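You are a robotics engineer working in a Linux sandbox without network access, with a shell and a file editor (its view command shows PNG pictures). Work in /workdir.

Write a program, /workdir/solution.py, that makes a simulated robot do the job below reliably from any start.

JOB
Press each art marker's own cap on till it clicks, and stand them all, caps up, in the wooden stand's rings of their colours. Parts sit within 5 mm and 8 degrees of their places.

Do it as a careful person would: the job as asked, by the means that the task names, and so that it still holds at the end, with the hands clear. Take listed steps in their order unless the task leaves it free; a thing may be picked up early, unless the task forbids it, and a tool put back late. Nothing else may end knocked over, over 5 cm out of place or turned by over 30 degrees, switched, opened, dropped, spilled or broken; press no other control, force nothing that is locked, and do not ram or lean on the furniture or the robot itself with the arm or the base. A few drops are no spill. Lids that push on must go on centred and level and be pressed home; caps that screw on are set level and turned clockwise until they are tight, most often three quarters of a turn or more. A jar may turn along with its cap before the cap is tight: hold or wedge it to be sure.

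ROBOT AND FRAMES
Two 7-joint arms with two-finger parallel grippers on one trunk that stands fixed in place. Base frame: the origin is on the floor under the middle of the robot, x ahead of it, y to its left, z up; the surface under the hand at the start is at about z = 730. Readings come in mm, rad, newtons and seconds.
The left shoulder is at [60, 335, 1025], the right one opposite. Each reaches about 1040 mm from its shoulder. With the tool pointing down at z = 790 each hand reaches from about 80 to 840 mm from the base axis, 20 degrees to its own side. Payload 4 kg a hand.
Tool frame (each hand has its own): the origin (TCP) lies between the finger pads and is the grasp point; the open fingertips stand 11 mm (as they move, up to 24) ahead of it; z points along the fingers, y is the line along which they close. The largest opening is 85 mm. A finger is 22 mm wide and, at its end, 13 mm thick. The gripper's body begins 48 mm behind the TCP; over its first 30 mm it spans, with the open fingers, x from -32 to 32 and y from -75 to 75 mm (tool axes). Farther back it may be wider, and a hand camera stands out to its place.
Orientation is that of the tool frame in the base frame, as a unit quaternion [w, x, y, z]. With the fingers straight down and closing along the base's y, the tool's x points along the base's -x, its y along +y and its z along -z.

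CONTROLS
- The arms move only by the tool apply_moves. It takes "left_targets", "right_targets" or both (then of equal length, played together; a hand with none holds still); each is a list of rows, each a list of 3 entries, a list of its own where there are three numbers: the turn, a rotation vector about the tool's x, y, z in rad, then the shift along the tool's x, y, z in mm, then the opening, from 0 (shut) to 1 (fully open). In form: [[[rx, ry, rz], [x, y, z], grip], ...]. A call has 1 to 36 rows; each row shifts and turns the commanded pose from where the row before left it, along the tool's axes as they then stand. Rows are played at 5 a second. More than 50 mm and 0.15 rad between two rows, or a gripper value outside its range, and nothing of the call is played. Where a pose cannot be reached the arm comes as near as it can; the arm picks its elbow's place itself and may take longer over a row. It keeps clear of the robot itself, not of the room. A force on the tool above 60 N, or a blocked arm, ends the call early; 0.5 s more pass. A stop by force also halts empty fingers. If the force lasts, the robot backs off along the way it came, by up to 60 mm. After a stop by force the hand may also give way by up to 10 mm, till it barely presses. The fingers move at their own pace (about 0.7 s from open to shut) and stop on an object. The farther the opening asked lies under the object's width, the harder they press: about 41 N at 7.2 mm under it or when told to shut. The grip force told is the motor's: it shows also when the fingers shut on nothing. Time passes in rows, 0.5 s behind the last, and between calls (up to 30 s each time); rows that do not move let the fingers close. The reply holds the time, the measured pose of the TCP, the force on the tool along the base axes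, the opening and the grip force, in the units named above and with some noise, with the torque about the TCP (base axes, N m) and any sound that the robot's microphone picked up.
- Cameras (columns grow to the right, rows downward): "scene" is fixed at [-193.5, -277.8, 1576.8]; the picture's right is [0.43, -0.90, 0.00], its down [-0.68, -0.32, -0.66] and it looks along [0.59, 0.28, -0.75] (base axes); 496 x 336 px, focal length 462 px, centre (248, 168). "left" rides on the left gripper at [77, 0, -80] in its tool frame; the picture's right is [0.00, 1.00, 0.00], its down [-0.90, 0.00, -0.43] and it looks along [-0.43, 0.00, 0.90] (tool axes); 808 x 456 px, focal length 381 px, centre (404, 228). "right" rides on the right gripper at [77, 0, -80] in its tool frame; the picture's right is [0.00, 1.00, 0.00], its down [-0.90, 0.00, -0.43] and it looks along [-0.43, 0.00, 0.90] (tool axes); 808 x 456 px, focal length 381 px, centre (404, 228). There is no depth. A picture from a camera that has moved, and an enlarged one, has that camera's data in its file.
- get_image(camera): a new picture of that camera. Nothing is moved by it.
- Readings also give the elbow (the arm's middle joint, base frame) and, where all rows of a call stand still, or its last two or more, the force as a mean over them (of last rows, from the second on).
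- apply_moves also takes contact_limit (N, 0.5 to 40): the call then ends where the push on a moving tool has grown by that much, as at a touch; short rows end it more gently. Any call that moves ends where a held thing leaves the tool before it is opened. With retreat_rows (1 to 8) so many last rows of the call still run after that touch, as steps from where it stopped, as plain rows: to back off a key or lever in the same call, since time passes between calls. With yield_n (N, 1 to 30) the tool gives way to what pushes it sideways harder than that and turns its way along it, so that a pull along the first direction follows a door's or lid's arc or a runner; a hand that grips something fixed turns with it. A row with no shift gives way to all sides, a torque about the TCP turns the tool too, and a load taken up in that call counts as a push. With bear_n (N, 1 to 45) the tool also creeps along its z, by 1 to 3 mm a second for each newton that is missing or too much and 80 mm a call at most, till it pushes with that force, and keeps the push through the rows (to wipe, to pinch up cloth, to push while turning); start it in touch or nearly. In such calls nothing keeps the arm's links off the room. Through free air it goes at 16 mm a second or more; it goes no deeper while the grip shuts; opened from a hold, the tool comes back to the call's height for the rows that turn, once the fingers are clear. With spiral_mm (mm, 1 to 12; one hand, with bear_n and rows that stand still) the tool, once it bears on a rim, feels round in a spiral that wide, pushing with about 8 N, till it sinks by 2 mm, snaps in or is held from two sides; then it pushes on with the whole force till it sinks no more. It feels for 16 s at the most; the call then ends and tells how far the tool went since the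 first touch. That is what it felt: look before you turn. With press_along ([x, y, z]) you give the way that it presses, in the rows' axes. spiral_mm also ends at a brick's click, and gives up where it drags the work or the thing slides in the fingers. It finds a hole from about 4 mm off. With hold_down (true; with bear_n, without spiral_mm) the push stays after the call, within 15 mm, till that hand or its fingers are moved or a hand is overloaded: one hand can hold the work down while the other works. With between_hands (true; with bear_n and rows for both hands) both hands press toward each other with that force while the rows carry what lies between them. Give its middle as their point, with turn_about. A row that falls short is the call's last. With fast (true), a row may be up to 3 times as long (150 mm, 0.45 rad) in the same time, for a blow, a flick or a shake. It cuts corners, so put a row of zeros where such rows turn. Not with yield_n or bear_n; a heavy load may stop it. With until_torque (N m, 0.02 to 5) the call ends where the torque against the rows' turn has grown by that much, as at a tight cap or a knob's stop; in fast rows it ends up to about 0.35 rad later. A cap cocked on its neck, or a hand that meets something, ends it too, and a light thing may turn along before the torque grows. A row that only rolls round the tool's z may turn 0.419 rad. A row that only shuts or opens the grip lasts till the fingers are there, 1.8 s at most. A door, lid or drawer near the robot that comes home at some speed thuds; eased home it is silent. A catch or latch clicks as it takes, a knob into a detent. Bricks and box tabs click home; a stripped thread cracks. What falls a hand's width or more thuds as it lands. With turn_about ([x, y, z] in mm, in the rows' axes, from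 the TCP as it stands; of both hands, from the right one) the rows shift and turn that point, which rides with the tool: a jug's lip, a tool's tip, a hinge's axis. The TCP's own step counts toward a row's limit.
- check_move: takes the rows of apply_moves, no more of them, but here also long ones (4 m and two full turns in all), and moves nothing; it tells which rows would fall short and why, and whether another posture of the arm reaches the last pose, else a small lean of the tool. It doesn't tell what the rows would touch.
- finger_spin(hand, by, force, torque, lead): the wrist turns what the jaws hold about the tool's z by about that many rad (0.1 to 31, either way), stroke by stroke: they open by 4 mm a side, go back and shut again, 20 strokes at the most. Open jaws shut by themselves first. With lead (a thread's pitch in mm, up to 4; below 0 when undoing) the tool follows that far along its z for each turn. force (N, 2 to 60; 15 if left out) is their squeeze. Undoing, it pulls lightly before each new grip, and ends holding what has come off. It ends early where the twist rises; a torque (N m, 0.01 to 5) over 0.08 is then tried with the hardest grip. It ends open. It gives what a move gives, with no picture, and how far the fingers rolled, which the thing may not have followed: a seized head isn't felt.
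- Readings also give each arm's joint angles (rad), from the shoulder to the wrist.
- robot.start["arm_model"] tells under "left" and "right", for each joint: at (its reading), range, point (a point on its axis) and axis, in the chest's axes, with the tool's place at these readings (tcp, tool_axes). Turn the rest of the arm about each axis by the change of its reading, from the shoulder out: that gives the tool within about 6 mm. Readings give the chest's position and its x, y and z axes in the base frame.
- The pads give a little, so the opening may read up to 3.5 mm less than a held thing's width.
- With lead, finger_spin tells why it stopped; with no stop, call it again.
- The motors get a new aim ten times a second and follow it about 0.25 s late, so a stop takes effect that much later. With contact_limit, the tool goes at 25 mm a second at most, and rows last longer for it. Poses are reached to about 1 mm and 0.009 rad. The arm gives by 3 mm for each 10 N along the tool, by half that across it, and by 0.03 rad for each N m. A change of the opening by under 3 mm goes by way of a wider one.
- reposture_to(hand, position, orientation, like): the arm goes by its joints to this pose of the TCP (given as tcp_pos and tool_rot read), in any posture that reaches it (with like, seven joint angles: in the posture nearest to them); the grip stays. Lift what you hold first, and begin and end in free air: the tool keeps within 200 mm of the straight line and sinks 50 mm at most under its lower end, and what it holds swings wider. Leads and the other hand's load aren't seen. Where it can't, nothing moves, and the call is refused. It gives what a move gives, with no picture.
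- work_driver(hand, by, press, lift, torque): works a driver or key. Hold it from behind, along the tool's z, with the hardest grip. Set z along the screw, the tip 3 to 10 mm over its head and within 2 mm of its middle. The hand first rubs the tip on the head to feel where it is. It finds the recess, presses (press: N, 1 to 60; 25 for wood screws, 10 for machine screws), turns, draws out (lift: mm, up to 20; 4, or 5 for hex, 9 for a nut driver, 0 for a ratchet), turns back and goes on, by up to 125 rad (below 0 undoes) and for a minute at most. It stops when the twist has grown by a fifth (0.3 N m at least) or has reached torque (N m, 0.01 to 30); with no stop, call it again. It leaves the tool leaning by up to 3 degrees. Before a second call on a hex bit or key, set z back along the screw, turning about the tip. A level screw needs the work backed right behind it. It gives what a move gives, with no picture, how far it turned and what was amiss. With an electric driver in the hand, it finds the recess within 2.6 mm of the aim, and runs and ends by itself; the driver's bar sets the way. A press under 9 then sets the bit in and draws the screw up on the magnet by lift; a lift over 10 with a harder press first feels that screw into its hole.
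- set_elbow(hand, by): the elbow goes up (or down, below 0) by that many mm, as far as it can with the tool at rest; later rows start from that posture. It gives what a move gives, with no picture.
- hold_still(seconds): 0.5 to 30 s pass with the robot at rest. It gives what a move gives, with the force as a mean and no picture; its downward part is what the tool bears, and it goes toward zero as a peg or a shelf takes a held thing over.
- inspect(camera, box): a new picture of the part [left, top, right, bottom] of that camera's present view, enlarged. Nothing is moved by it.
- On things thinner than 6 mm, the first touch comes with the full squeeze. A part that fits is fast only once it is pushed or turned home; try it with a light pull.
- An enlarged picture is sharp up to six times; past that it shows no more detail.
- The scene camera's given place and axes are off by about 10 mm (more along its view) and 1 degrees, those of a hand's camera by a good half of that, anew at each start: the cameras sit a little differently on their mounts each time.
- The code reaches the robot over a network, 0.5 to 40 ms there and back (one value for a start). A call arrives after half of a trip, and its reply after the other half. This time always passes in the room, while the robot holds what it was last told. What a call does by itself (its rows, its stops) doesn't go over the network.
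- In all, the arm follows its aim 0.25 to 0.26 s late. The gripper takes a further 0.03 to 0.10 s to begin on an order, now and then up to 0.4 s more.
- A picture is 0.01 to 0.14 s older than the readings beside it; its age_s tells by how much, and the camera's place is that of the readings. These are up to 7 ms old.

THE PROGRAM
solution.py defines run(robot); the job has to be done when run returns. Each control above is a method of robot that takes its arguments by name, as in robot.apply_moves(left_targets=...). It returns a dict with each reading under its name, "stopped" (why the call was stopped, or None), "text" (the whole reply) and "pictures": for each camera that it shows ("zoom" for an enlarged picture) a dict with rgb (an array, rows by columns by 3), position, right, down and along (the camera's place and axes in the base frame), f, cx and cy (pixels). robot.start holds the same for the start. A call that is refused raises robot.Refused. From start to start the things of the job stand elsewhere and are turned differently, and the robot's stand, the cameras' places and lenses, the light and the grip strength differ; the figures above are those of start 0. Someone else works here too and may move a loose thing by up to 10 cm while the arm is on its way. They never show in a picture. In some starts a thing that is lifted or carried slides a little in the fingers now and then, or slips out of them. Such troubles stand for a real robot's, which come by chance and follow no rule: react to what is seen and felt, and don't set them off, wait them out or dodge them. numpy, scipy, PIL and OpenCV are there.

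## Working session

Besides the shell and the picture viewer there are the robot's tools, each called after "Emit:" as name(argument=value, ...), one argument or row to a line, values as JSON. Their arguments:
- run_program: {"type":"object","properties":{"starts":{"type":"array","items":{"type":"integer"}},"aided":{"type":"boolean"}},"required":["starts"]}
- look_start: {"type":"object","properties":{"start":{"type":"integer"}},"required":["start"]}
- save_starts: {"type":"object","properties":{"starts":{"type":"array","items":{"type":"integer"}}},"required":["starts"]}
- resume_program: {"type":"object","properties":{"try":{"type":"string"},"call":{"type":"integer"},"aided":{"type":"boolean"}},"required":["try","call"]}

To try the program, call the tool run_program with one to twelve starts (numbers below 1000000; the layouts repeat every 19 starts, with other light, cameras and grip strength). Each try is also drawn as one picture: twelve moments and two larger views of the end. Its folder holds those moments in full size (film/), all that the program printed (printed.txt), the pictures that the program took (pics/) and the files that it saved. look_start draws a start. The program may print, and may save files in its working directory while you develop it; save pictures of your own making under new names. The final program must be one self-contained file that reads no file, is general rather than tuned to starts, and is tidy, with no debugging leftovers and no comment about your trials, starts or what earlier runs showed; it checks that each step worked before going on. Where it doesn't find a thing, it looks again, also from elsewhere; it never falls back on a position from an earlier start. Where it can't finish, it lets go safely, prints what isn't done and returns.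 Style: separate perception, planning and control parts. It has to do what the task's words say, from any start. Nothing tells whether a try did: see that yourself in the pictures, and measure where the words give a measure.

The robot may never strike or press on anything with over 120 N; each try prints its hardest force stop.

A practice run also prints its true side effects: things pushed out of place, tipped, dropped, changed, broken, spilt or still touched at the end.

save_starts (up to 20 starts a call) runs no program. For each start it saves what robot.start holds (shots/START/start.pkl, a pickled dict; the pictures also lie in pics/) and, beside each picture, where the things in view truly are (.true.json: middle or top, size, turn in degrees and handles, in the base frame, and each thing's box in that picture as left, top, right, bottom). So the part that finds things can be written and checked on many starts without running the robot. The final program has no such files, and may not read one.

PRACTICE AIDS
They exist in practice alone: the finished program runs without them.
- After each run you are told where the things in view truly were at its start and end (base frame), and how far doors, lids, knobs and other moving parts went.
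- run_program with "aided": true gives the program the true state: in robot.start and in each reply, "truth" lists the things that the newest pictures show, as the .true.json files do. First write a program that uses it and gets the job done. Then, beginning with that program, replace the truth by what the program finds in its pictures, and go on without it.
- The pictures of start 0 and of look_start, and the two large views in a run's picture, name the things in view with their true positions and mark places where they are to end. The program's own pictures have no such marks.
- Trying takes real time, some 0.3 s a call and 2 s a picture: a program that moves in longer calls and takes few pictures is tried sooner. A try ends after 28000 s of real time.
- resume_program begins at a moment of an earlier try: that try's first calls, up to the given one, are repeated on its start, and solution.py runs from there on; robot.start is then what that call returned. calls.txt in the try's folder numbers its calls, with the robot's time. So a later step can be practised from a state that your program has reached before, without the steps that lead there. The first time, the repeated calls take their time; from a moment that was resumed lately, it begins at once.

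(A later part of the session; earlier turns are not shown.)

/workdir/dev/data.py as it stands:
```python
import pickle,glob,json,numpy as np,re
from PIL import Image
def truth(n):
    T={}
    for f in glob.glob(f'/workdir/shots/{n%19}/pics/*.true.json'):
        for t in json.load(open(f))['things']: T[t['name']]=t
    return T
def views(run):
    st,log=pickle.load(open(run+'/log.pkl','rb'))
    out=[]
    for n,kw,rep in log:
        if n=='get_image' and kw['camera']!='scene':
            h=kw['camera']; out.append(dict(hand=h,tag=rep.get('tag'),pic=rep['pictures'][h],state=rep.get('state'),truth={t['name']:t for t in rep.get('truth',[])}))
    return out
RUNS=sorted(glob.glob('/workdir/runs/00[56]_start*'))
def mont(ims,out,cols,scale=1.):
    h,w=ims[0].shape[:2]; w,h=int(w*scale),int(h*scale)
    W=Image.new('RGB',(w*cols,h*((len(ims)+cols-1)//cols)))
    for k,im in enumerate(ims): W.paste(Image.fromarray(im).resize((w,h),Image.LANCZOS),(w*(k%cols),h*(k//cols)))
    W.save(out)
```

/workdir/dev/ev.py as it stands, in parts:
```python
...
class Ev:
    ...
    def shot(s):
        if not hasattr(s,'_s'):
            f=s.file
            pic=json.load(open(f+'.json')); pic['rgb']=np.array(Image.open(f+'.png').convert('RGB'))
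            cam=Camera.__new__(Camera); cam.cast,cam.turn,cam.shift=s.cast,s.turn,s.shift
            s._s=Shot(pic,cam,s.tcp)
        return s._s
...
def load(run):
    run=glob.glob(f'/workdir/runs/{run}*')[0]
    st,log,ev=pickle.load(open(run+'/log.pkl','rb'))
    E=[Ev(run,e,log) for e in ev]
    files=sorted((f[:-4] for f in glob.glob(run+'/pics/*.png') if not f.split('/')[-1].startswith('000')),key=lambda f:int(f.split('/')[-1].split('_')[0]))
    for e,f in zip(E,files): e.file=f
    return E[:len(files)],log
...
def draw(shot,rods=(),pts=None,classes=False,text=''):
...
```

```bash
cd /workdir/dev; cat src/e_task.py; cat devtail.py build.py ev.py t3.py
```

```text
# ======================================================================================
# The job
# ======================================================================================

ATTEMPTS = 6
HOVER = 130.0


class Job:
    def __init__(self, robot):
        self.arms = Arms(robot)
        self.stand = None
        self.lying = {}
        self.held = {hand: None for hand in HANDS}
        self.standing = []

    # ---- Getting about ----

    def go(self, goals):
        """Takes one hand or both up above all that stands on the table, across, and down to a pose."""
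        paths = {}
        for hand, goal in goals.items():
            held, pose = self.held[hand], self.arms.pose(hand)
            hangs = held and held.axis[2] < -0.7
            paths[hand] = [pose.raised_to(HANGING_HEIGHT) if hangs else pose.backed_to(TRAVEL_HEIGHT),
                           goal.backed_to(TRAVEL_HEIGHT)]
        self.arms.move(paths)
        for hand, goal in goals.items():
            if goal.R[2, 2] < -0.85 and not self.held[hand]:
                self.arms.relax(hand)
        self.arms.move({hand: [goal] for hand, goal in goals.items()})

    def make_way(self, hand, y):
        """Takes a hand aside, if need be, so that the other one can work at this y."""
        pose = self.arms.pose(hand)
        if SIDE[hand] * (pose.p[1] - y) < 290:
            place = np.array([np.clip(pose.p[0], 380, 560), y + 310 * SIDE[hand], 1030.0])
            self.go({hand: Pose(place, axes_from(EX, -EZ))})

    def travel(self, hand, goal):
        self.make_way(OTHER[hand], goal.p[1])
        self.go({hand: goal})

    def view(self, hand, target, distance=380.0, heading=0.0):
        self.travel(hand, plan_view(hand, target, distance, heading))
        return self.arms.look(hand)

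    def obstacles(self):
        return stand_obstacles(self.stand, self.standing)

    # ---- Looking ----

    def survey(self):
        """Finds the stand, learns how the cameras sit, and notes where the things lie."""
        self.arms.move({hand: [self.arms.pose(hand).raised_to(1080),
                               Pose(np.array([330.0, 170 * SIDE[hand], 1080.0]), DOWN)]
                        for hand in HANDS})
        overview = {hand: self.arms.look(hand) for hand in HANDS}
        self.stand = find_stand(overview["left"]) or find_stand(overview["right"])
        places = [np.array([x, y, TABLE]) for x in (450, 700) for y in (0, 300, -300)]
        while self.stand is None and places:
            place = places.pop(0)
            self.stand = find_stand(self.view("left" if place[1] >= 0 else "right", place))
        if self.stand is None:
            raise Mishap("the stand was not found")
        for hand in HANDS:
            self.learn_camera(hand, overview[hand])
        for hand in HANDS:
            for colour in COLOURS:
                self.note(overview[hand], colour, MARKER if hand == "left" else CAP)

    def learn_camera(self, hand, overview):
        shots = [overview]
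        for heading in rad([-90, 0, -45, -135]) * SIDE[hand]:
            shots.append(self.view(hand, self.stand.pose.p + 50 * EZ, 330.0, heading))
            if len(shots) >= 3 and calibrate(self.arms.cameras[hand], shots):
                break
        self.stand = find_stand(shots[-1]) or self.stand

    def note(self, shot, colour, kind):
        """Looks for a lying thing in a picture and keeps its place. Returns it, or None."""
        rod, known = find_lying(shot, colour, kind), self.lying.get((colour, kind))
        if rod and kind == CAP:
            same = known and abs(known.axis @ rod.axis) > 0.7
            likely = known.axis if same else rod.middle - SHOULDERS["right"]
            rod = rod if rod.axis @ likely > 0 else rod.reversed()
        if rod:
            self.lying[colour, kind] = rod
        return rod

    def search(self, colour, kind):
        """Looks from one place after another for a thing that is not where it was thought to be."""
        known = self.lying.pop((colour, kind), None)
        side = SIDE[HAND_FOR[kind]]
        places = [known.middle] if known else []
        places += [np.array([np.clip(self.stand.x + dx, 280, 760), self.stand.y + side * dy, TABLE])
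                   for dy in (230, 0, -230, 460, -460) for dx in (-90, 110)]
        for heading in (0.0, 1.0):
            for place in places:
                hand = "left" if place[1] > self.stand.y else "right"
                shot = self.view(hand, place, heading=-heading * rad(90) * SIDE[hand])
                if self.note(shot, colour, kind):
                    return
        raise Mishap(f"the {kind} was not found")

    def check_hold(self, hand):
        """Measures how the thing sits in a hand's fingers. Returns the picture."""
        guess, shot = self.held[hand], self.arms.look(hand)
        seen = find_held(shot, guess)
        if seen is None:
            raise Mishap(f"the {guess.kind} was not seen in the {hand} hand")
        self.held[hand] = seen
        return shot

    def in_hand(self, hand):
        return self.held[hand].carried(self.arms.pose(hand))

    # ---- Taking up and laying down ----

    def choose_grasp(self, rod, obstacles):
        """The most useful grasp that is feasible, else the one with the most room."""
        grasps = []
        for hand, sides in grasp_choices(rod):
            grasps.append(plan_grasp(hand, rod, sides, obstacles))
            if grasps[-1].feasible:
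                return grasps[-1]
        grasp = max(grasps, key=lambda g: g.gap + 20 * min(ease(g.hand, g.pose), 0))
        if grasp.gap < -5:
            raise Mishap(f"there is no room to take the {rod.kind}")
        return grasp

    def approach(self, colour, kind):
        """Brings a hand over a thing, looking again till it is seen close by. Returns the grasp."""
        grasp, clutter = None, np.zeros((0, 4))
        for _ in range(5):
            if (colour, kind) not in self.lying:
                self.search(colour, kind)
            last, rod = grasp, self.lying[colour, kind]
            grasp = self.choose_grasp(rod, np.concatenate([self.obstacles(), clutter]))
            hand = grasp.hand
            if self.held[hand]:
                self.lay_down(hand)
            self.arms.openings[hand] = grasp.opening
            hover = grasp.pose.backed(HOVER)
            if last and last.hand == hand and np.linalg.norm(last.pose.p - grasp.pose.p) < 15 \
                    and np.linalg.norm(turn_vector(last.pose.R @ grasp.pose.R.T)) < rad(25):
                return grasp
            self.travel(hand, hover)
            shot = self.arms.look(hand)
            self.check_stand(shot)
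            rod = self.note(shot, colour, kind)
            if rod is None:
                self.search(colour, kind)
                grasp = None
            clutter = spheres(find_clutter(shot, self.lying[colour, kind]), 1.0)
        raise Mishap(f"the {kind} was not seen from close by")

    def pick_up(self, colour, kind):
        """Takes a thing from the table with whichever hand can. Returns that hand."""
        grasp = self.approach(colour, kind)
        hand, pose = grasp.hand, grasp.pose
        self.arms.move({hand: [pose.backed(90), pose.backed(24)]}, 30.0)
        self.arms.settle(hand, pose.backed(24), point=fingertip(grasp.opening) * EZ)
        self.arms.feel(hand, 27 * pose.R[:, 2], 4.0)
        if self.arms.pose(hand).p[2] > pose.p[2] + 4:
            self.arms.move({hand: [pose.backed(HOVER)]})
            raise Mishap(f"the fingers met something above the {kind}")
        if abs(self.arms.set_opening(hand, 0) - grasp.width) > 3.5:
            self.arms.set_opening(hand, grasp.opening)
            self.arms.move({hand: [pose.backed(HOVER)]})
            raise Mishap(f"the fingers did not close on the {kind}")
        self.held[hand] = self.lying.pop((colour, kind)).carried(self.arms.pose(hand).inverse())
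        self.arms.move({hand: [pose.backed(HOVER)]}, 30.0)
        return hand

    def fetch(self, colour, kind):
        """Gets a thing into its hand with its front end toward the camera, or a step nearer to that."""
        hand = self.pick_up(colour, kind)
        if hand == HAND_FOR[kind] and self.held[hand].axis[0] > 0.7:
            shot = self.check_hold(hand)
            return
        self.lay_down(hand)

    def lay_down(self, hand):
        """Lays what a hand holds on a free part of the table."""
        held = self.held[hand]
        around = self.stand.pose.p + [-30.0, 210.0 * SIDE[hand], 0.0]
        around[0] = np.clip(around[0], 380, 640)
        shots = [self.view(hand, around + [dx, 0, 0]) for dx in (-110, 40)]

        def is_free(points):
            classes = np.array([shot.classes_at(points) for shot in shots])
            return (classes == WOOD).any(axis=0) & ((classes == WOOD) | (classes >= DARK)).all(axis=0)

        rod, pose = plan_lay_down(hand, held, is_free, around, self.obstacles())
        if pose is None:
            raise Mishap(f"there is no place to lay the {held.kind} down")
        self.travel(hand, pose.shifted(25 * EZ))
        self.arms.feel(hand, -32 * EZ, 3.0)
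        self.arms.set_opening(hand, self.arms.width(hand) + 9)
        self.held[hand], self.lying[held.colour, held.kind] = None, rod
        self.arms.move({hand: [self.arms.pose(hand).backed(HOVER)]}, 30.0)

    # ---- Capping ----

    def press_cap(self):
        """Brings cap and marker into line and presses the cap on till it clicks."""
        poses = plan_capping(self.held["left"], self.held["right"], self.stand, 25.0)
        self.make_way("right", poses["left"].p[1] + 60)
        self.go({hand: poses[hand].backed(70) for hand in HANDS})
        self.arms.move({hand: [poses[hand]] for hand in HANDS})
        for force in (9.0, 14.0, 22.0):
            for hand in HANDS:
                self.check_hold(hand)
            marker, cap = self.in_hand("left"), self.held["right"]
            in_line = cap.placed(marker.end + (LENGTH[CAP] + 5) * marker.axis, -marker.axis)
            start = pose_holding(cap, in_line, self.arms.pose("right").R[:, 1])
            self.arms.settle("right", start, SLOW, cap.end)
            self.arms.sounds = ""
            self.arms.feel("right", -(45 + force) * marker.axis, force)
            if "snap" in self.arms.sounds:
                self.held["left"].kind, self.held["right"] = CAPPED, None
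                self.arms.set_opening("right", 40)
                self.arms.move({"right": [self.arms.pose("right").backed(90)]}, 25.0)
                return
            self.arms.move({"right": [start.shifted(20 * marker.axis)]}, SLOW)
        raise Mishap("the cap did not click")

    def hand_over(self):
        """The right hand takes the capped marker from the left one, by the end of its cap."""
        wanted = choose_hanging(self.held["left"].colour, self.stand, self.standing)
        offer = plan_offer(self.held["left"], self.stand)
        capped = self.held["left"].carried(offer)
        closing = plan_takeover(wanted, capped)
        self.arms.openings["right"] = 36.0
        ready = pose_holding(wanted, capped.shifted(130 * capped.axis), closing)
        self.make_way("right", offer.p[1] + 150)
        self.arms.move({"left": [offer], "right": [ready]})
        self.check_hold("left")
        capped = self.in_hand("left")
        pose = pose_holding(wanted, capped, closing)
        self.arms.settle("right", pose.shifted(32 * capped.axis), point=wanted.end)
        self.arms.look("right")
        if self.arms.feel("right", -32 * capped.axis, 4.0, 5.0):
            self.arms.move({"right": [ready]})
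            raise Mishap("the fingers met the cap's end")
        if abs(self.arms.set_opening("right", 0) - 2 * CAP_RADIUS) > 3.5:
            self.arms.set_opening("right", 36)
            self.arms.move({"right": [ready]})
            raise Mishap("the fingers did not close on the cap")
        self.held["right"] = self.in_hand("left").carried(self.arms.pose("right").inverse())
        self.held["left"] = None
        self.arms.set_opening("left", 40)
        self.arms.move({"left": [self.arms.pose("left").backed(90)]}, 25.0)

    # ---- Standing up ----

    def check_stand(self, shot):
        """Takes the stand's place from a picture, if it shows it. Returns how far off it was."""
        seen = find_stand(shot)
        if seen is None:
            return 0.0
        last, self.stand = self.stand, seen
        return max(np.linalg.norm(seen.ring(colour) - last.ring(colour)) for colour in COLOURS)

    def stand_up(self):
        """Lowers the marker in the right hand into its ring and lets it go."""
        colour = self.held["right"].colour
        _, closing = plan_insertion(self.held["right"], self.stand, self.standing)
        over = plan_over_ring(self.held["right"], self.stand, closing)
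        self.travel("right", keep_in_view(over, self.stand.ring(colour)))
        self.check_stand(self.check_hold("right"))

        def above(height):
            seat = self.stand.seat(colour)
            return pose_holding(self.held["right"], seat.shifted((HOLE_DEPTH + height) * EZ), closing)

        over = plan_over_ring(self.held["right"], self.stand, closing)
        self.arms.move({"right": [over, above(25)]}, 30.0)
        if self.check_stand(self.check_hold("right")) > 8:
            raise Mishap("the stand was not where it had been seen")
        self.arms.settle("right", above(6), SLOW, self.held["right"].origin)
        for attempt in range(2):
            self.arms.feel("right", -(HOLE_DEPTH + 30) * EZ, 4.0)
            depth = self.stand.ring(colour)[2] - self.in_hand("right").origin[2]
            if depth > HOLE_DEPTH - 8:
                break
            self.arms.search_hole("right", 6.0)
        else:
            raise Mishap("the marker did not go into its ring")
        self.arms.set_opening("right", CAP_OPENING)
        self.held["right"] = None
        self.standing.append(colour)
        self.arms.move({"right": [self.arms.pose("right").shifted(70 * EZ)]}, 20.0)
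        self.arms.look("right")

    # ---- The whole ----

    def take_stock(self):
        """After a mishap: notes what has left the fingers, and lets it come to rest."""
        for hand, held in self.held.items():
            if held and self.arms.width(hand) < 10:
                self.lying[held.colour, held.kind] = self.in_hand(hand)
                self.held[hand] = None
                self.arms.wait(2.0)

    def next_step(self, colour):
        left, right = (self.held[hand] and self.held[hand].kind for hand in HANDS)
        if right == CAPPED:
            self.stand_up()
        elif left == CAPPED:
            self.hand_over()
        elif (colour, CAPPED) in self.lying:
            self.fetch(colour, CAPPED)
        elif left == MARKER and right == CAP:
            self.press_cap()
        else:
            self.fetch(colour, CAP if left == MARKER else MARKER)

    def finish(self, colour):
        mishaps = 0
        for _ in range(4 * ATTEMPTS):
            if colour in self.standing or mishaps == ATTEMPTS:
                break
            try:
                self.next_step(colour)
            except Mishap as mishap:
                print(f"{colour}: {mishap}")
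                mishaps += 1
                self.take_stock()
        for hand in HANDS:
            if self.held[hand]:
                self.lay_down(hand)

    def run(self):
        self.survey()
        todo = list(COLOURS)
        while todo:
            colour = next_colour(todo, list(self.lying.values()), self.stand, self.standing)
            todo.remove(colour)
            self.finish(colour)
        for hand in HANDS:
            self.make_way(hand, self.stand.y)


def run(robot):
    job = Job(robot)
    try:
        job.run()
    except Mishap as mishap:
        print(f"Stopped: {mishap}")
    missing = [colour for colour in COLOURS if colour not in job.standing]
    print("Not done: " + ", ".join(missing) if missing else "All markers are capped and stand.")

# ---- development recorder (not part of the final program) ----
import pickle, functools, traceback, time
np.set_printoptions(precision=1, suppress=True, linewidth=220)
_T=open('trace.txt','w'); _LOG=[]; _EV=[]; _JOB=[]
def _say(*a): print(f'[{len(_LOG)}]',*a,file=_T,flush=True)
class _Rec:
    def __init__(s,r): s.r=r; s.start=r.start; s.Refused=r.Refused
    def __getattr__(s,name):
        def f(**kw):
            try: rep=getattr(s.r,name)(**kw)
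            except s.r.Refused as e:
                _LOG.append((name,kw,{'refused':str(e)})); _say('REFUSED',name,e); raise
            _LOG.append((name,kw,{k:v for k,v in rep.items() if k!='pictures'}))
            if rep.get('t',0)>TLIMIT: raise TimeoutError('time limit of the trial')
            odd=[l[:230] for l in rep['text'].split('\n') if name!='get_image' and not l.startswith(('t:','left_','right_','chest','left joints','right joints'))]
            if odd: _say('   !!',name,odd)
            return rep
        return f
def _swivel(h,r):
    pose=Pose(np.array(r[h+'_tcp_pos']),Rotation.from_quat(r[h+'_tool_rot'][1:]+r[h+'_tool_rot'][:1]).as_matrix())
    u=unit(pose.backed(309.5).p-SHOULDERS[h]); e=np.array(r[h+'_elbow'])-SHOULDERS[h]
    return np.degrees(np.arctan2(e@unit(np.cross(EZ,u))*SIDE[h],e@unit(EZ-u*u[2])))
def _wrap(cls,name):
    f=getattr(cls,name)
    @functools.wraps(f)
    def g(s,*a,**k):
        _say('>',name,*[x for x in a if isinstance(x,str)],'t=%.0f'%s.arms.reading['t'],'sw %.0f %.0f'%tuple(_swivel(h,s.arms.reading) for h in HANDS))
        try: return f(s,*a,**k)
        except Mishap as e:
            _say('MISHAP',name,e); raise
    setattr(cls,name,g)
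for _n in ('survey','search','fetch','lay_down','press_cap','hand_over','stand_up','finish'): _wrap(Job,_n)
_look=Arms.look
def _look2(s,hand):
    shot=_look(s,hand); j=_JOB[0]
    import copy,sys
    _EV.append(dict(call=len(_LOG),hand=hand,tcp=shot.tool.p,cast=shot.camera.cast,turn=shot.camera.turn,shift=shot.camera.shift,
        held={h:(r and (r.colour,r.kind,r.origin,r.axis)) for h,r in j.held.items()},poses={h:(s.pose(h).p,s.pose(h).R) for h in HANDS},
        stand=j.stand and (j.stand.x,j.stand.y,j.stand.heading),standing=list(j.standing),
        where=[f.name for f in traceback.extract_stack()[:-1] if hasattr(Job,f.name)],
        lying={k:(r.origin,r.axis) for k,r in j.lying.items()}))
    return shot
Arms.look=_look2
_held=find_held
def find_held(shot,guess):
    r=_held(shot,guess)
    if r is None: _say('   held',guess.kind,'NOT SEEN')
    else: _say('   held',guess.kind,'mid',r.middle,'d',r.middle-guess.middle,'daxis',np.degrees(np.cross(guess.axis,r.axis)),'score %.2f'%rod_score(shot,r.carried(shot.tool),True))
    return r
_feel=Arms.feel
def _feel2(s,hand,shift,force,step=CREEP):
    p=s.pose(hand).p; r=_feel(s,hand,shift,force,step)
    _say('   feel',hand,r,'went %.1f of %.1f'%((s.pose(hand).p-p)@unit(shift),np.linalg.norm(shift)),'z %.1f'%s.pose(hand).p[2],'F',np.array(s.reading[hand+'_force']))
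    return r
Arms.feel=_feel2
_init=Job.__init__
def _init2(s,r): _init(s,r); _JOB.append(s)
Job.__init__=_init2
_fin=Job.finish
def _fin2(s,c):
    if len(s.standing)>=LIMIT or s.arms.reading['t']>TLIMIT: return
    _fin(s,c)
Job.finish=_fin2
_run=run
def run(robot):
    try: _run(_Rec(robot))
    except Exception: traceback.print_exc(file=_T); print('CRASH',traceback.format_exc()[-600:])
    finally:
        _T.flush(); pickle.dump(({k:v for k,v in robot.start.items() if k!='pictures'},_LOG,_EV),open('log.pkl','wb'))
import sys,glob
src='\n\n'.join(open(f).read().rstrip('\n')+'\n' for f in sorted(glob.glob('/workdir/dev/src/*.py')))
if len(sys.argv)>1 and sys.argv[1]=='final': open('/workdir/solution.py','w').write(src)
else:
    lim=sys.argv[1] if len(sys.argv)>1 else '8'; tl=sys.argv[2] if len(sys.argv)>2 else '3000'
    open('/workdir/solution.py','w').write(src+f'\nLIMIT={lim}; TLIMIT={tl}\n'+open('/workdir/dev/devtail.py').read())
"""Loads the shots of a recorded run."""
import pickle,json,glob,numpy as np,cv2
from PIL import Image
import lib
from lib import *
from data import mont
class Ev:
    def __init__(s,run,e,log):
        s.__dict__.update(e); s.run=run; s.rep=log[e['call']-1][2]
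        s.truth={t['name']:t for t in s.rep.get('truth',[])}
    @property
    def shot(s):
        if not hasattr(s,'_s'):
            f=s.file
            pic=json.load(open(f+'.json')); pic['rgb']=np.array(Image.open(f+'.png').convert('RGB'))
            cam=Camera.__new__(Camera); cam.cast,cam.turn,cam.shift=s.cast,s.turn,s.shift
            s._s=Shot(pic,cam,s.tcp)
        return s._s
    def rod(s,h): return s.held[h] and Rod(*s.held[h])
    def pose(s,h): return Pose(*s.poses[h])
def load(run):
    run=glob.glob(f'/workdir/runs/{run}*')[0]
    st,log,ev=pickle.load(open(run+'/log.pkl','rb'))
    E=[Ev(run,e,log) for e in ev]
    files=sorted((f[:-4] for f in glob.glob(run+'/pics/*.png') if not f.split('/')[-1].startswith('000')),key=lambda f:int(f.split('/')[-1].split('_')[0]))
    for e,f in zip(E,files): e.file=f
    return E[:len(files)],log
PAL=np.array([[255,0,0],[255,140,0],[255,255,0],[0,200,0],[0,200,200],[0,0,255],[140,0,255],[255,130,200],[150,110,70],[220,220,220],[0,0,0]],np.uint8)
def draw(shot,rods=(),pts=None,classes=False,text=''):
    im=(PAL[shot.classes] if classes else shot.rgb.astype(np.uint8)).copy()
    for r in rods:
        if r is None: continue
        for p in shot.project(rod_outline(r,shot.eye).points): cv2.circle(im,tuple(int(v) for v in np.clip(np.rint(p),-1e4,1e4)),1,(0,255,0) if r.colour!='green' else (255,0,255),-1)
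    if pts is not None and len(pts):
        for p in shot.project(pts): cv2.circle(im,tuple(int(v) for v in np.clip(np.rint(p),-1e4,1e4)),1,(255,0,255),-1)
    cv2.putText(im,text,(4,22),0,0.7,(255,255,255),2)
    return im
from ev import *
import sys,time
np.set_printoptions(precision=1)
E,log=load(sys.argv[1])
H=[e for e in E if 'check_hold' in e.where]
g={'left':H[0].rod('left'),'right':H[1].rod('right')}; ims=[]
for e in H[:10]:
    t0=time.time(); r=find_held(e.shot,g[e.hand]); t0=time.time()-t0
    if r is None: print(e.call,'none'); continue
    w=r.carried(e.shot.tool); t=e.truth.get(f'{r.colour} art marker'+(' cap' if r.kind==CAP else ''))
    print(e.call,r.kind,'mid',r.middle,'pitch %.1f'%np.degrees(np.arctan2(r.axis[2],r.axis[0])),'err',(w.middle-t['centre'])@e.shot.tool.R,'tilt %.1f'%np.degrees(np.arccos(w.axis[2]*(1 if r.kind==MARKER else -1))),t['tilt'],'sc %.2f'%rod_score(e.shot,w,True),'%.1fs'%t0,end=' ')
    o=None
    if r.kind==CAP:
        print(shows_mouth(e.shot,w),end=' ')
        if 'press_cap' in e.where:
            m=g['left'].carried(e.pose('left')); o=find_offered(e.shot,m,e.pose('left').R[:,1])
            if o: oo=o.carried(e.pose('left').inverse()); print('offered',oo.middle,'%.1f'%np.degrees(np.arctan2(oo.axis[2],oo.axis[0])),'nib',oo.end,'err',(o.middle-e.truth[f'{r.colour} art marker']['centre'])@e.shot.tool.R,'sc %.2f'%rod_score(e.shot,o,True),end='')
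    else: print('nib',r.end,end='')
    print(); ims.append(draw(e.shot,[w,o],text=str(e.call))[:,250:560])
mont(ims,'m.png',5,1)
```

```bash
cd /workdir/dev; python3 t3.py 008; cat data.py lib.py; cat t1.py
```

```text
36 marker mid [ 2.9  0.1 16.2] pitch 5.7 err [ 0.5 -0.2 -1.4] tilt 90.8 90 sc 0.72 0.4s nib [69.5 -0.4 22.9]
46 cap mid [ 8.4 -0.  17.3] pitch -18.3 err [ 8.   0.4 -0.1] tilt 93.1 90 sc 0.37 0.2s False 
52 marker mid [ 2.7 -0.1 17.8] pitch 1.4 err [ 0.9 -0.  -0.2] tilt 119.6 120 sc 0.40 0.3s nib [69.7  0.2 19.4]
53 cap mid [13.  -0.  14.5] pitch -22.4 err [12.4  0.3 -0.9] tilt 121.2 118 sc 0.70 0.3s False offered [ 0.8 -0.5 18. ] 1.6 nib [67.7  0.  19.8] err [ 0.9 -0.1 -0.7] sc 0.39
60 marker mid [ 2.7 -0.  18.2] pitch 0.8 err [1.2 0.2 0.5] tilt 119.6 120 sc 0.40 0.3s nib [69.7  0.2 19.1]
61 cap mid [ 2.   0.  17.2] pitch -17.8 err [1.  0.5 0.8] tilt 120.8 121 sc 0.53 0.2s True offered [ 0.8 -0.3 17.9] 1.7 nib [67.8  0.2 19.9] err [ 0.6  0.3 -0.3] sc 0.38
67 marker mid [ 2.7 -0.  18.1] pitch 0.8 err [ 1.5 -0.3  0.2] tilt 120.1 120 sc 0.40 0.3s nib [69.7  0.2 19.1]
68 cap mid [18.8 -0.  12.6] pitch -20.2 err [17.9 -0.1 -3.5] tilt 129.0 127 sc 0.91 0.2s False offered [ 0.9  0.4 17.9] 1.4 nib [67.9  0.8 19.6] err [0.3 0.  0.1] sc 0.38
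80 marker mid [ 2.6  0.  18.5] pitch 0.4 err [ 0.9 -0.1  1. ] tilt 116.8 118 sc 0.34 0.2s nib [69.6  0.3 19. ]
81 cap mid [11.5 -0.  15.2] pitch -21.4 err [11.1  0.1 -0.7] tilt 118.9 116 sc 0.63 0.2s False offered [ 1.2 -0.3 17.4] 1.6 nib [68.2  0.2 19.3] err [ 1.1 -0.4 -0. ] sc 0.37
import pickle,glob,json,numpy as np,re
from PIL import Image
def truth(n):
    T={}
    for f in glob.glob(f'/workdir/shots/{n%19}/pics/*.true.json'):
        for t in json.load(open(f))['things']: T[t['name']]=t
    return T
def views(run):
    st,log=pickle.load(open(run+'/log.pkl','rb'))
    out=[]
    for n,kw,rep in log:
        if n=='get_image' and kw['camera']!='scene':
            h=kw['camera']; out.append(dict(hand=h,tag=rep.get('tag'),pic=rep['pictures'][h],state=rep.get('state'),truth={t['name']:t for t in rep.get('truth',[])}))
    return out
RUNS=sorted(glob.glob('/workdir/runs/00[56]_start*'))
def mont(ims,out,cols,scale=1.):
    h,w=ims[0].shape[:2]; w,h=int(w*scale),int(h*scale)
    W=Image.new('RGB',(w*cols,h*((len(ims)+cols-1)//cols)))
    for k,im in enumerate(ims): W.paste(Image.fromarray(im).resize((w,h),Image.LANCZOS),(w*(k%cols),h*(k//cols)))
    W.save(out)
import glob as _g
exec('\n'.join(open(f).read() for f in sorted(_g.glob('/workdir/dev/src/*.py'))))
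np.set_printoptions(precision=1,suppress=True,linewidth=220)
import time,sys
from data import *
src=open('src/a_head.py').read()+open('src/b_see.py').read(); exec(src)
np.set_printoptions(precision=1,suppress=True,linewidth=200)
ba=pickle.load(open('ba4.pkl','rb'))
for run in RUNS:
    n=int(run.split('start')[1]); T=truth(n); V=views(run)
    for h in HANDS:
        vs=[v for v in V if v['hand']==h and v['tag']!='narrow']
        cam=Camera(vs[0]['pic']); S=[Shot(v['pic'],cam,v['state'][h+'_tcp_pos']) for v in vs]
        t=time.time(); ok=calibrate(cam,[S[0],S[1],S[-1]]); t=time.time()-t
        m=ba[run,1][3:11] if h=='left' else ba[run,1][11:19]
        print(n,h,ok,'%.1fs'%t,np.degrees(turn_vector(cam.turn)-m[:3]),cam.shift-m[3:6],end=' stand:')
        for s in S:
            st=find_stand(s); t=T['marker stand']
            print(None if st is None else np.array([st.x-t['centre'][0],st.y-t['centre'][1],np.degrees(wrap(st.heading-rad(t['yaw'])))]),end='')
        print()
        for s in (S[0],S[-1]):
            t0=time.time(); o=''
            for c in COLOURS:
                kind=MARKER if h=='left' else CAP
                r=find_lying(s,c,kind); t=T.get(c+' art marker'+(' cap' if kind==CAP else ''))
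                if r is None: o+=' --'
                elif t is None: o+=' ?'
                else:
                    da=np.degrees(wrap(heading_of(r.axis)-rad(t['yaw']+90)))
                    if kind==CAP: da=(da+90)%180-90
                    o+=' %.0f,%.0f,%.0f'%(*(r.middle[:2]-t['centre'][:2]),da)
                if find_lying(s,c,CAPPED): o+='!CAPPED'
            print('     ',o,'%.1fs'%(time.time()-t0))
```

View /workdir/dev/m.png

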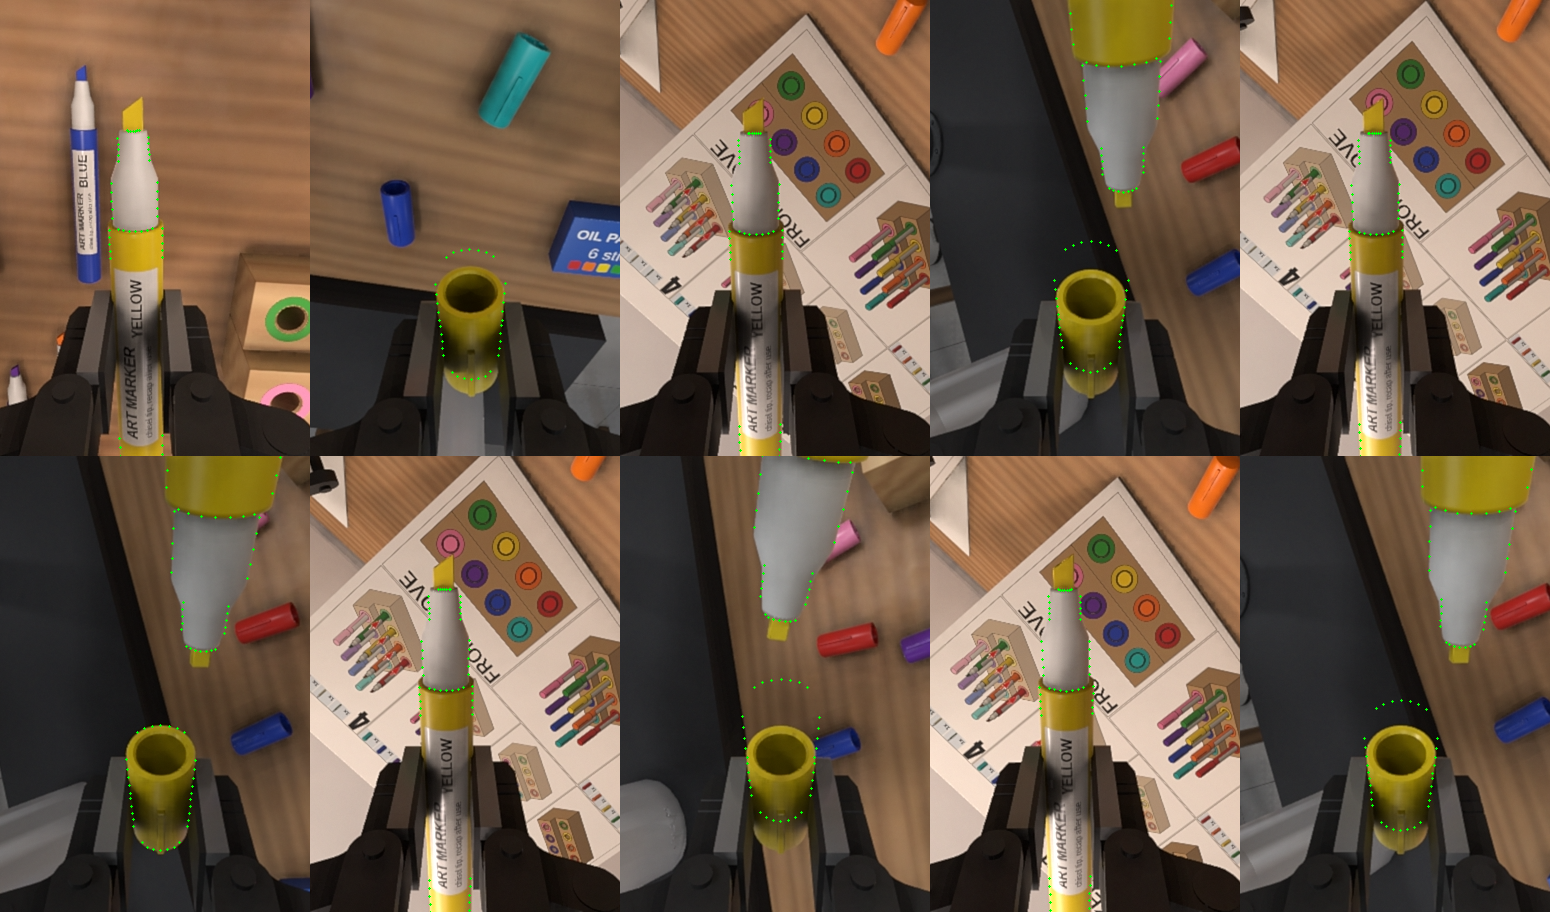

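```bash
cd /workdir/dev; cat > t4.py <<'E'
from ev import *
E,log=load('008')
H=[e for e in E if 'check_hold' in e.where]
ims=[draw(e.shot,classes=c)[:,250:560] for c in (False,True) for e in H[:6]]
mont(ims,'m.png',6,0.85)
e=H[3]
for y in range(270,400,8): print(y,e.shot.rgb[y,385:440:8].astype(int).tolist())
print(e.shot.camera.cast)
E
python3 t4.py
```

```text
270 [[28, 28, 29], [28, 27, 25], [94, 81, 25], [167, 149, 48], [138, 121, 40], [18, 12, 0], [15, 12, 11]]
278 [[86, 75, 23], [164, 143, 26], [151, 134, 35], [107, 91, 9], [128, 112, 25], [173, 153, 58], [170, 149, 37]]
286 [[161, 139, 25], [66, 52, 0], [69, 57, 1], [77, 64, 0], [90, 76, 1], [94, 80, 3], [166, 145, 28]]
294 [[125, 106, 13], [57, 45, 0], [59, 48, 0], [69, 58, 3], [75, 63, 3], [92, 78, 4], [98, 82, 0]]
302 [[110, 90, 4], [44, 34, 0], [46, 38, 0], [55, 47, 0], [61, 52, 2], [70, 58, 2], [94, 79, 0]]
310 [[171, 149, 24], [43, 33, 0], [32, 25, 0], [46, 38, 2], [52, 44, 1], [52, 44, 0], [151, 131, 27]]
318 [[163, 143, 24], [169, 146, 22], [121, 103, 16], [57, 44, 0], [96, 80, 3], [161, 139, 21], [137, 117, 17]]
326 [[145, 127, 18], [138, 120, 14], [142, 124, 13], [142, 124, 31], [129, 110, 10], [113, 97, 5], [98, 83, 6]]
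334 [[88, 75, 6], [126, 109, 8], [129, 111, 13], [128, 112, 41], [110, 94, 11], [97, 82, 5], [73, 62, 2]]
342 [[34, 28, 0], [82, 72, 2], [116, 100, 16], [125, 110, 40], [108, 93, 14], [76, 65, 3], [52, 45, 2]]
350 [[17, 14, 0], [55, 47, 2], [85, 74, 13], [106, 93, 29], [95, 83, 17], [67, 57, 5], [43, 37, 1]]
358 [[17, 14, 2], [40, 34, 2], [70, 61, 15], [80, 69, 24], [77, 66, 18], [56, 47, 7], [37, 33, 5]]
366 [[45, 41, 28], [41, 35, 14], [66, 58, 21], [85, 74, 28], [68, 58, 21], [59, 50, 16], [43, 36, 14]]
374 [[134, 122, 88], [82, 73, 37], [82, 71, 29], [101, 87, 33], [79, 69, 28], [77, 64, 26], [95, 73, 39]]
382 [[92, 88, 84], [124, 109, 47], [105, 91, 35], [116, 101, 35], [96, 82, 36], [107, 89, 39], [116, 94, 63]]
390 [[91, 88, 87], [95, 90, 81], [121, 106, 45], [118, 102, 34], [109, 95, 45], [106, 92, 61], [39, 39, 41]]
398 [[93, 92, 91], [93, 90, 90], [84, 82, 83], [64, 56, 29], [36, 36, 38], [40, 40, 42], [43, 42, 44]]
[ 0.3 -0.3]
```

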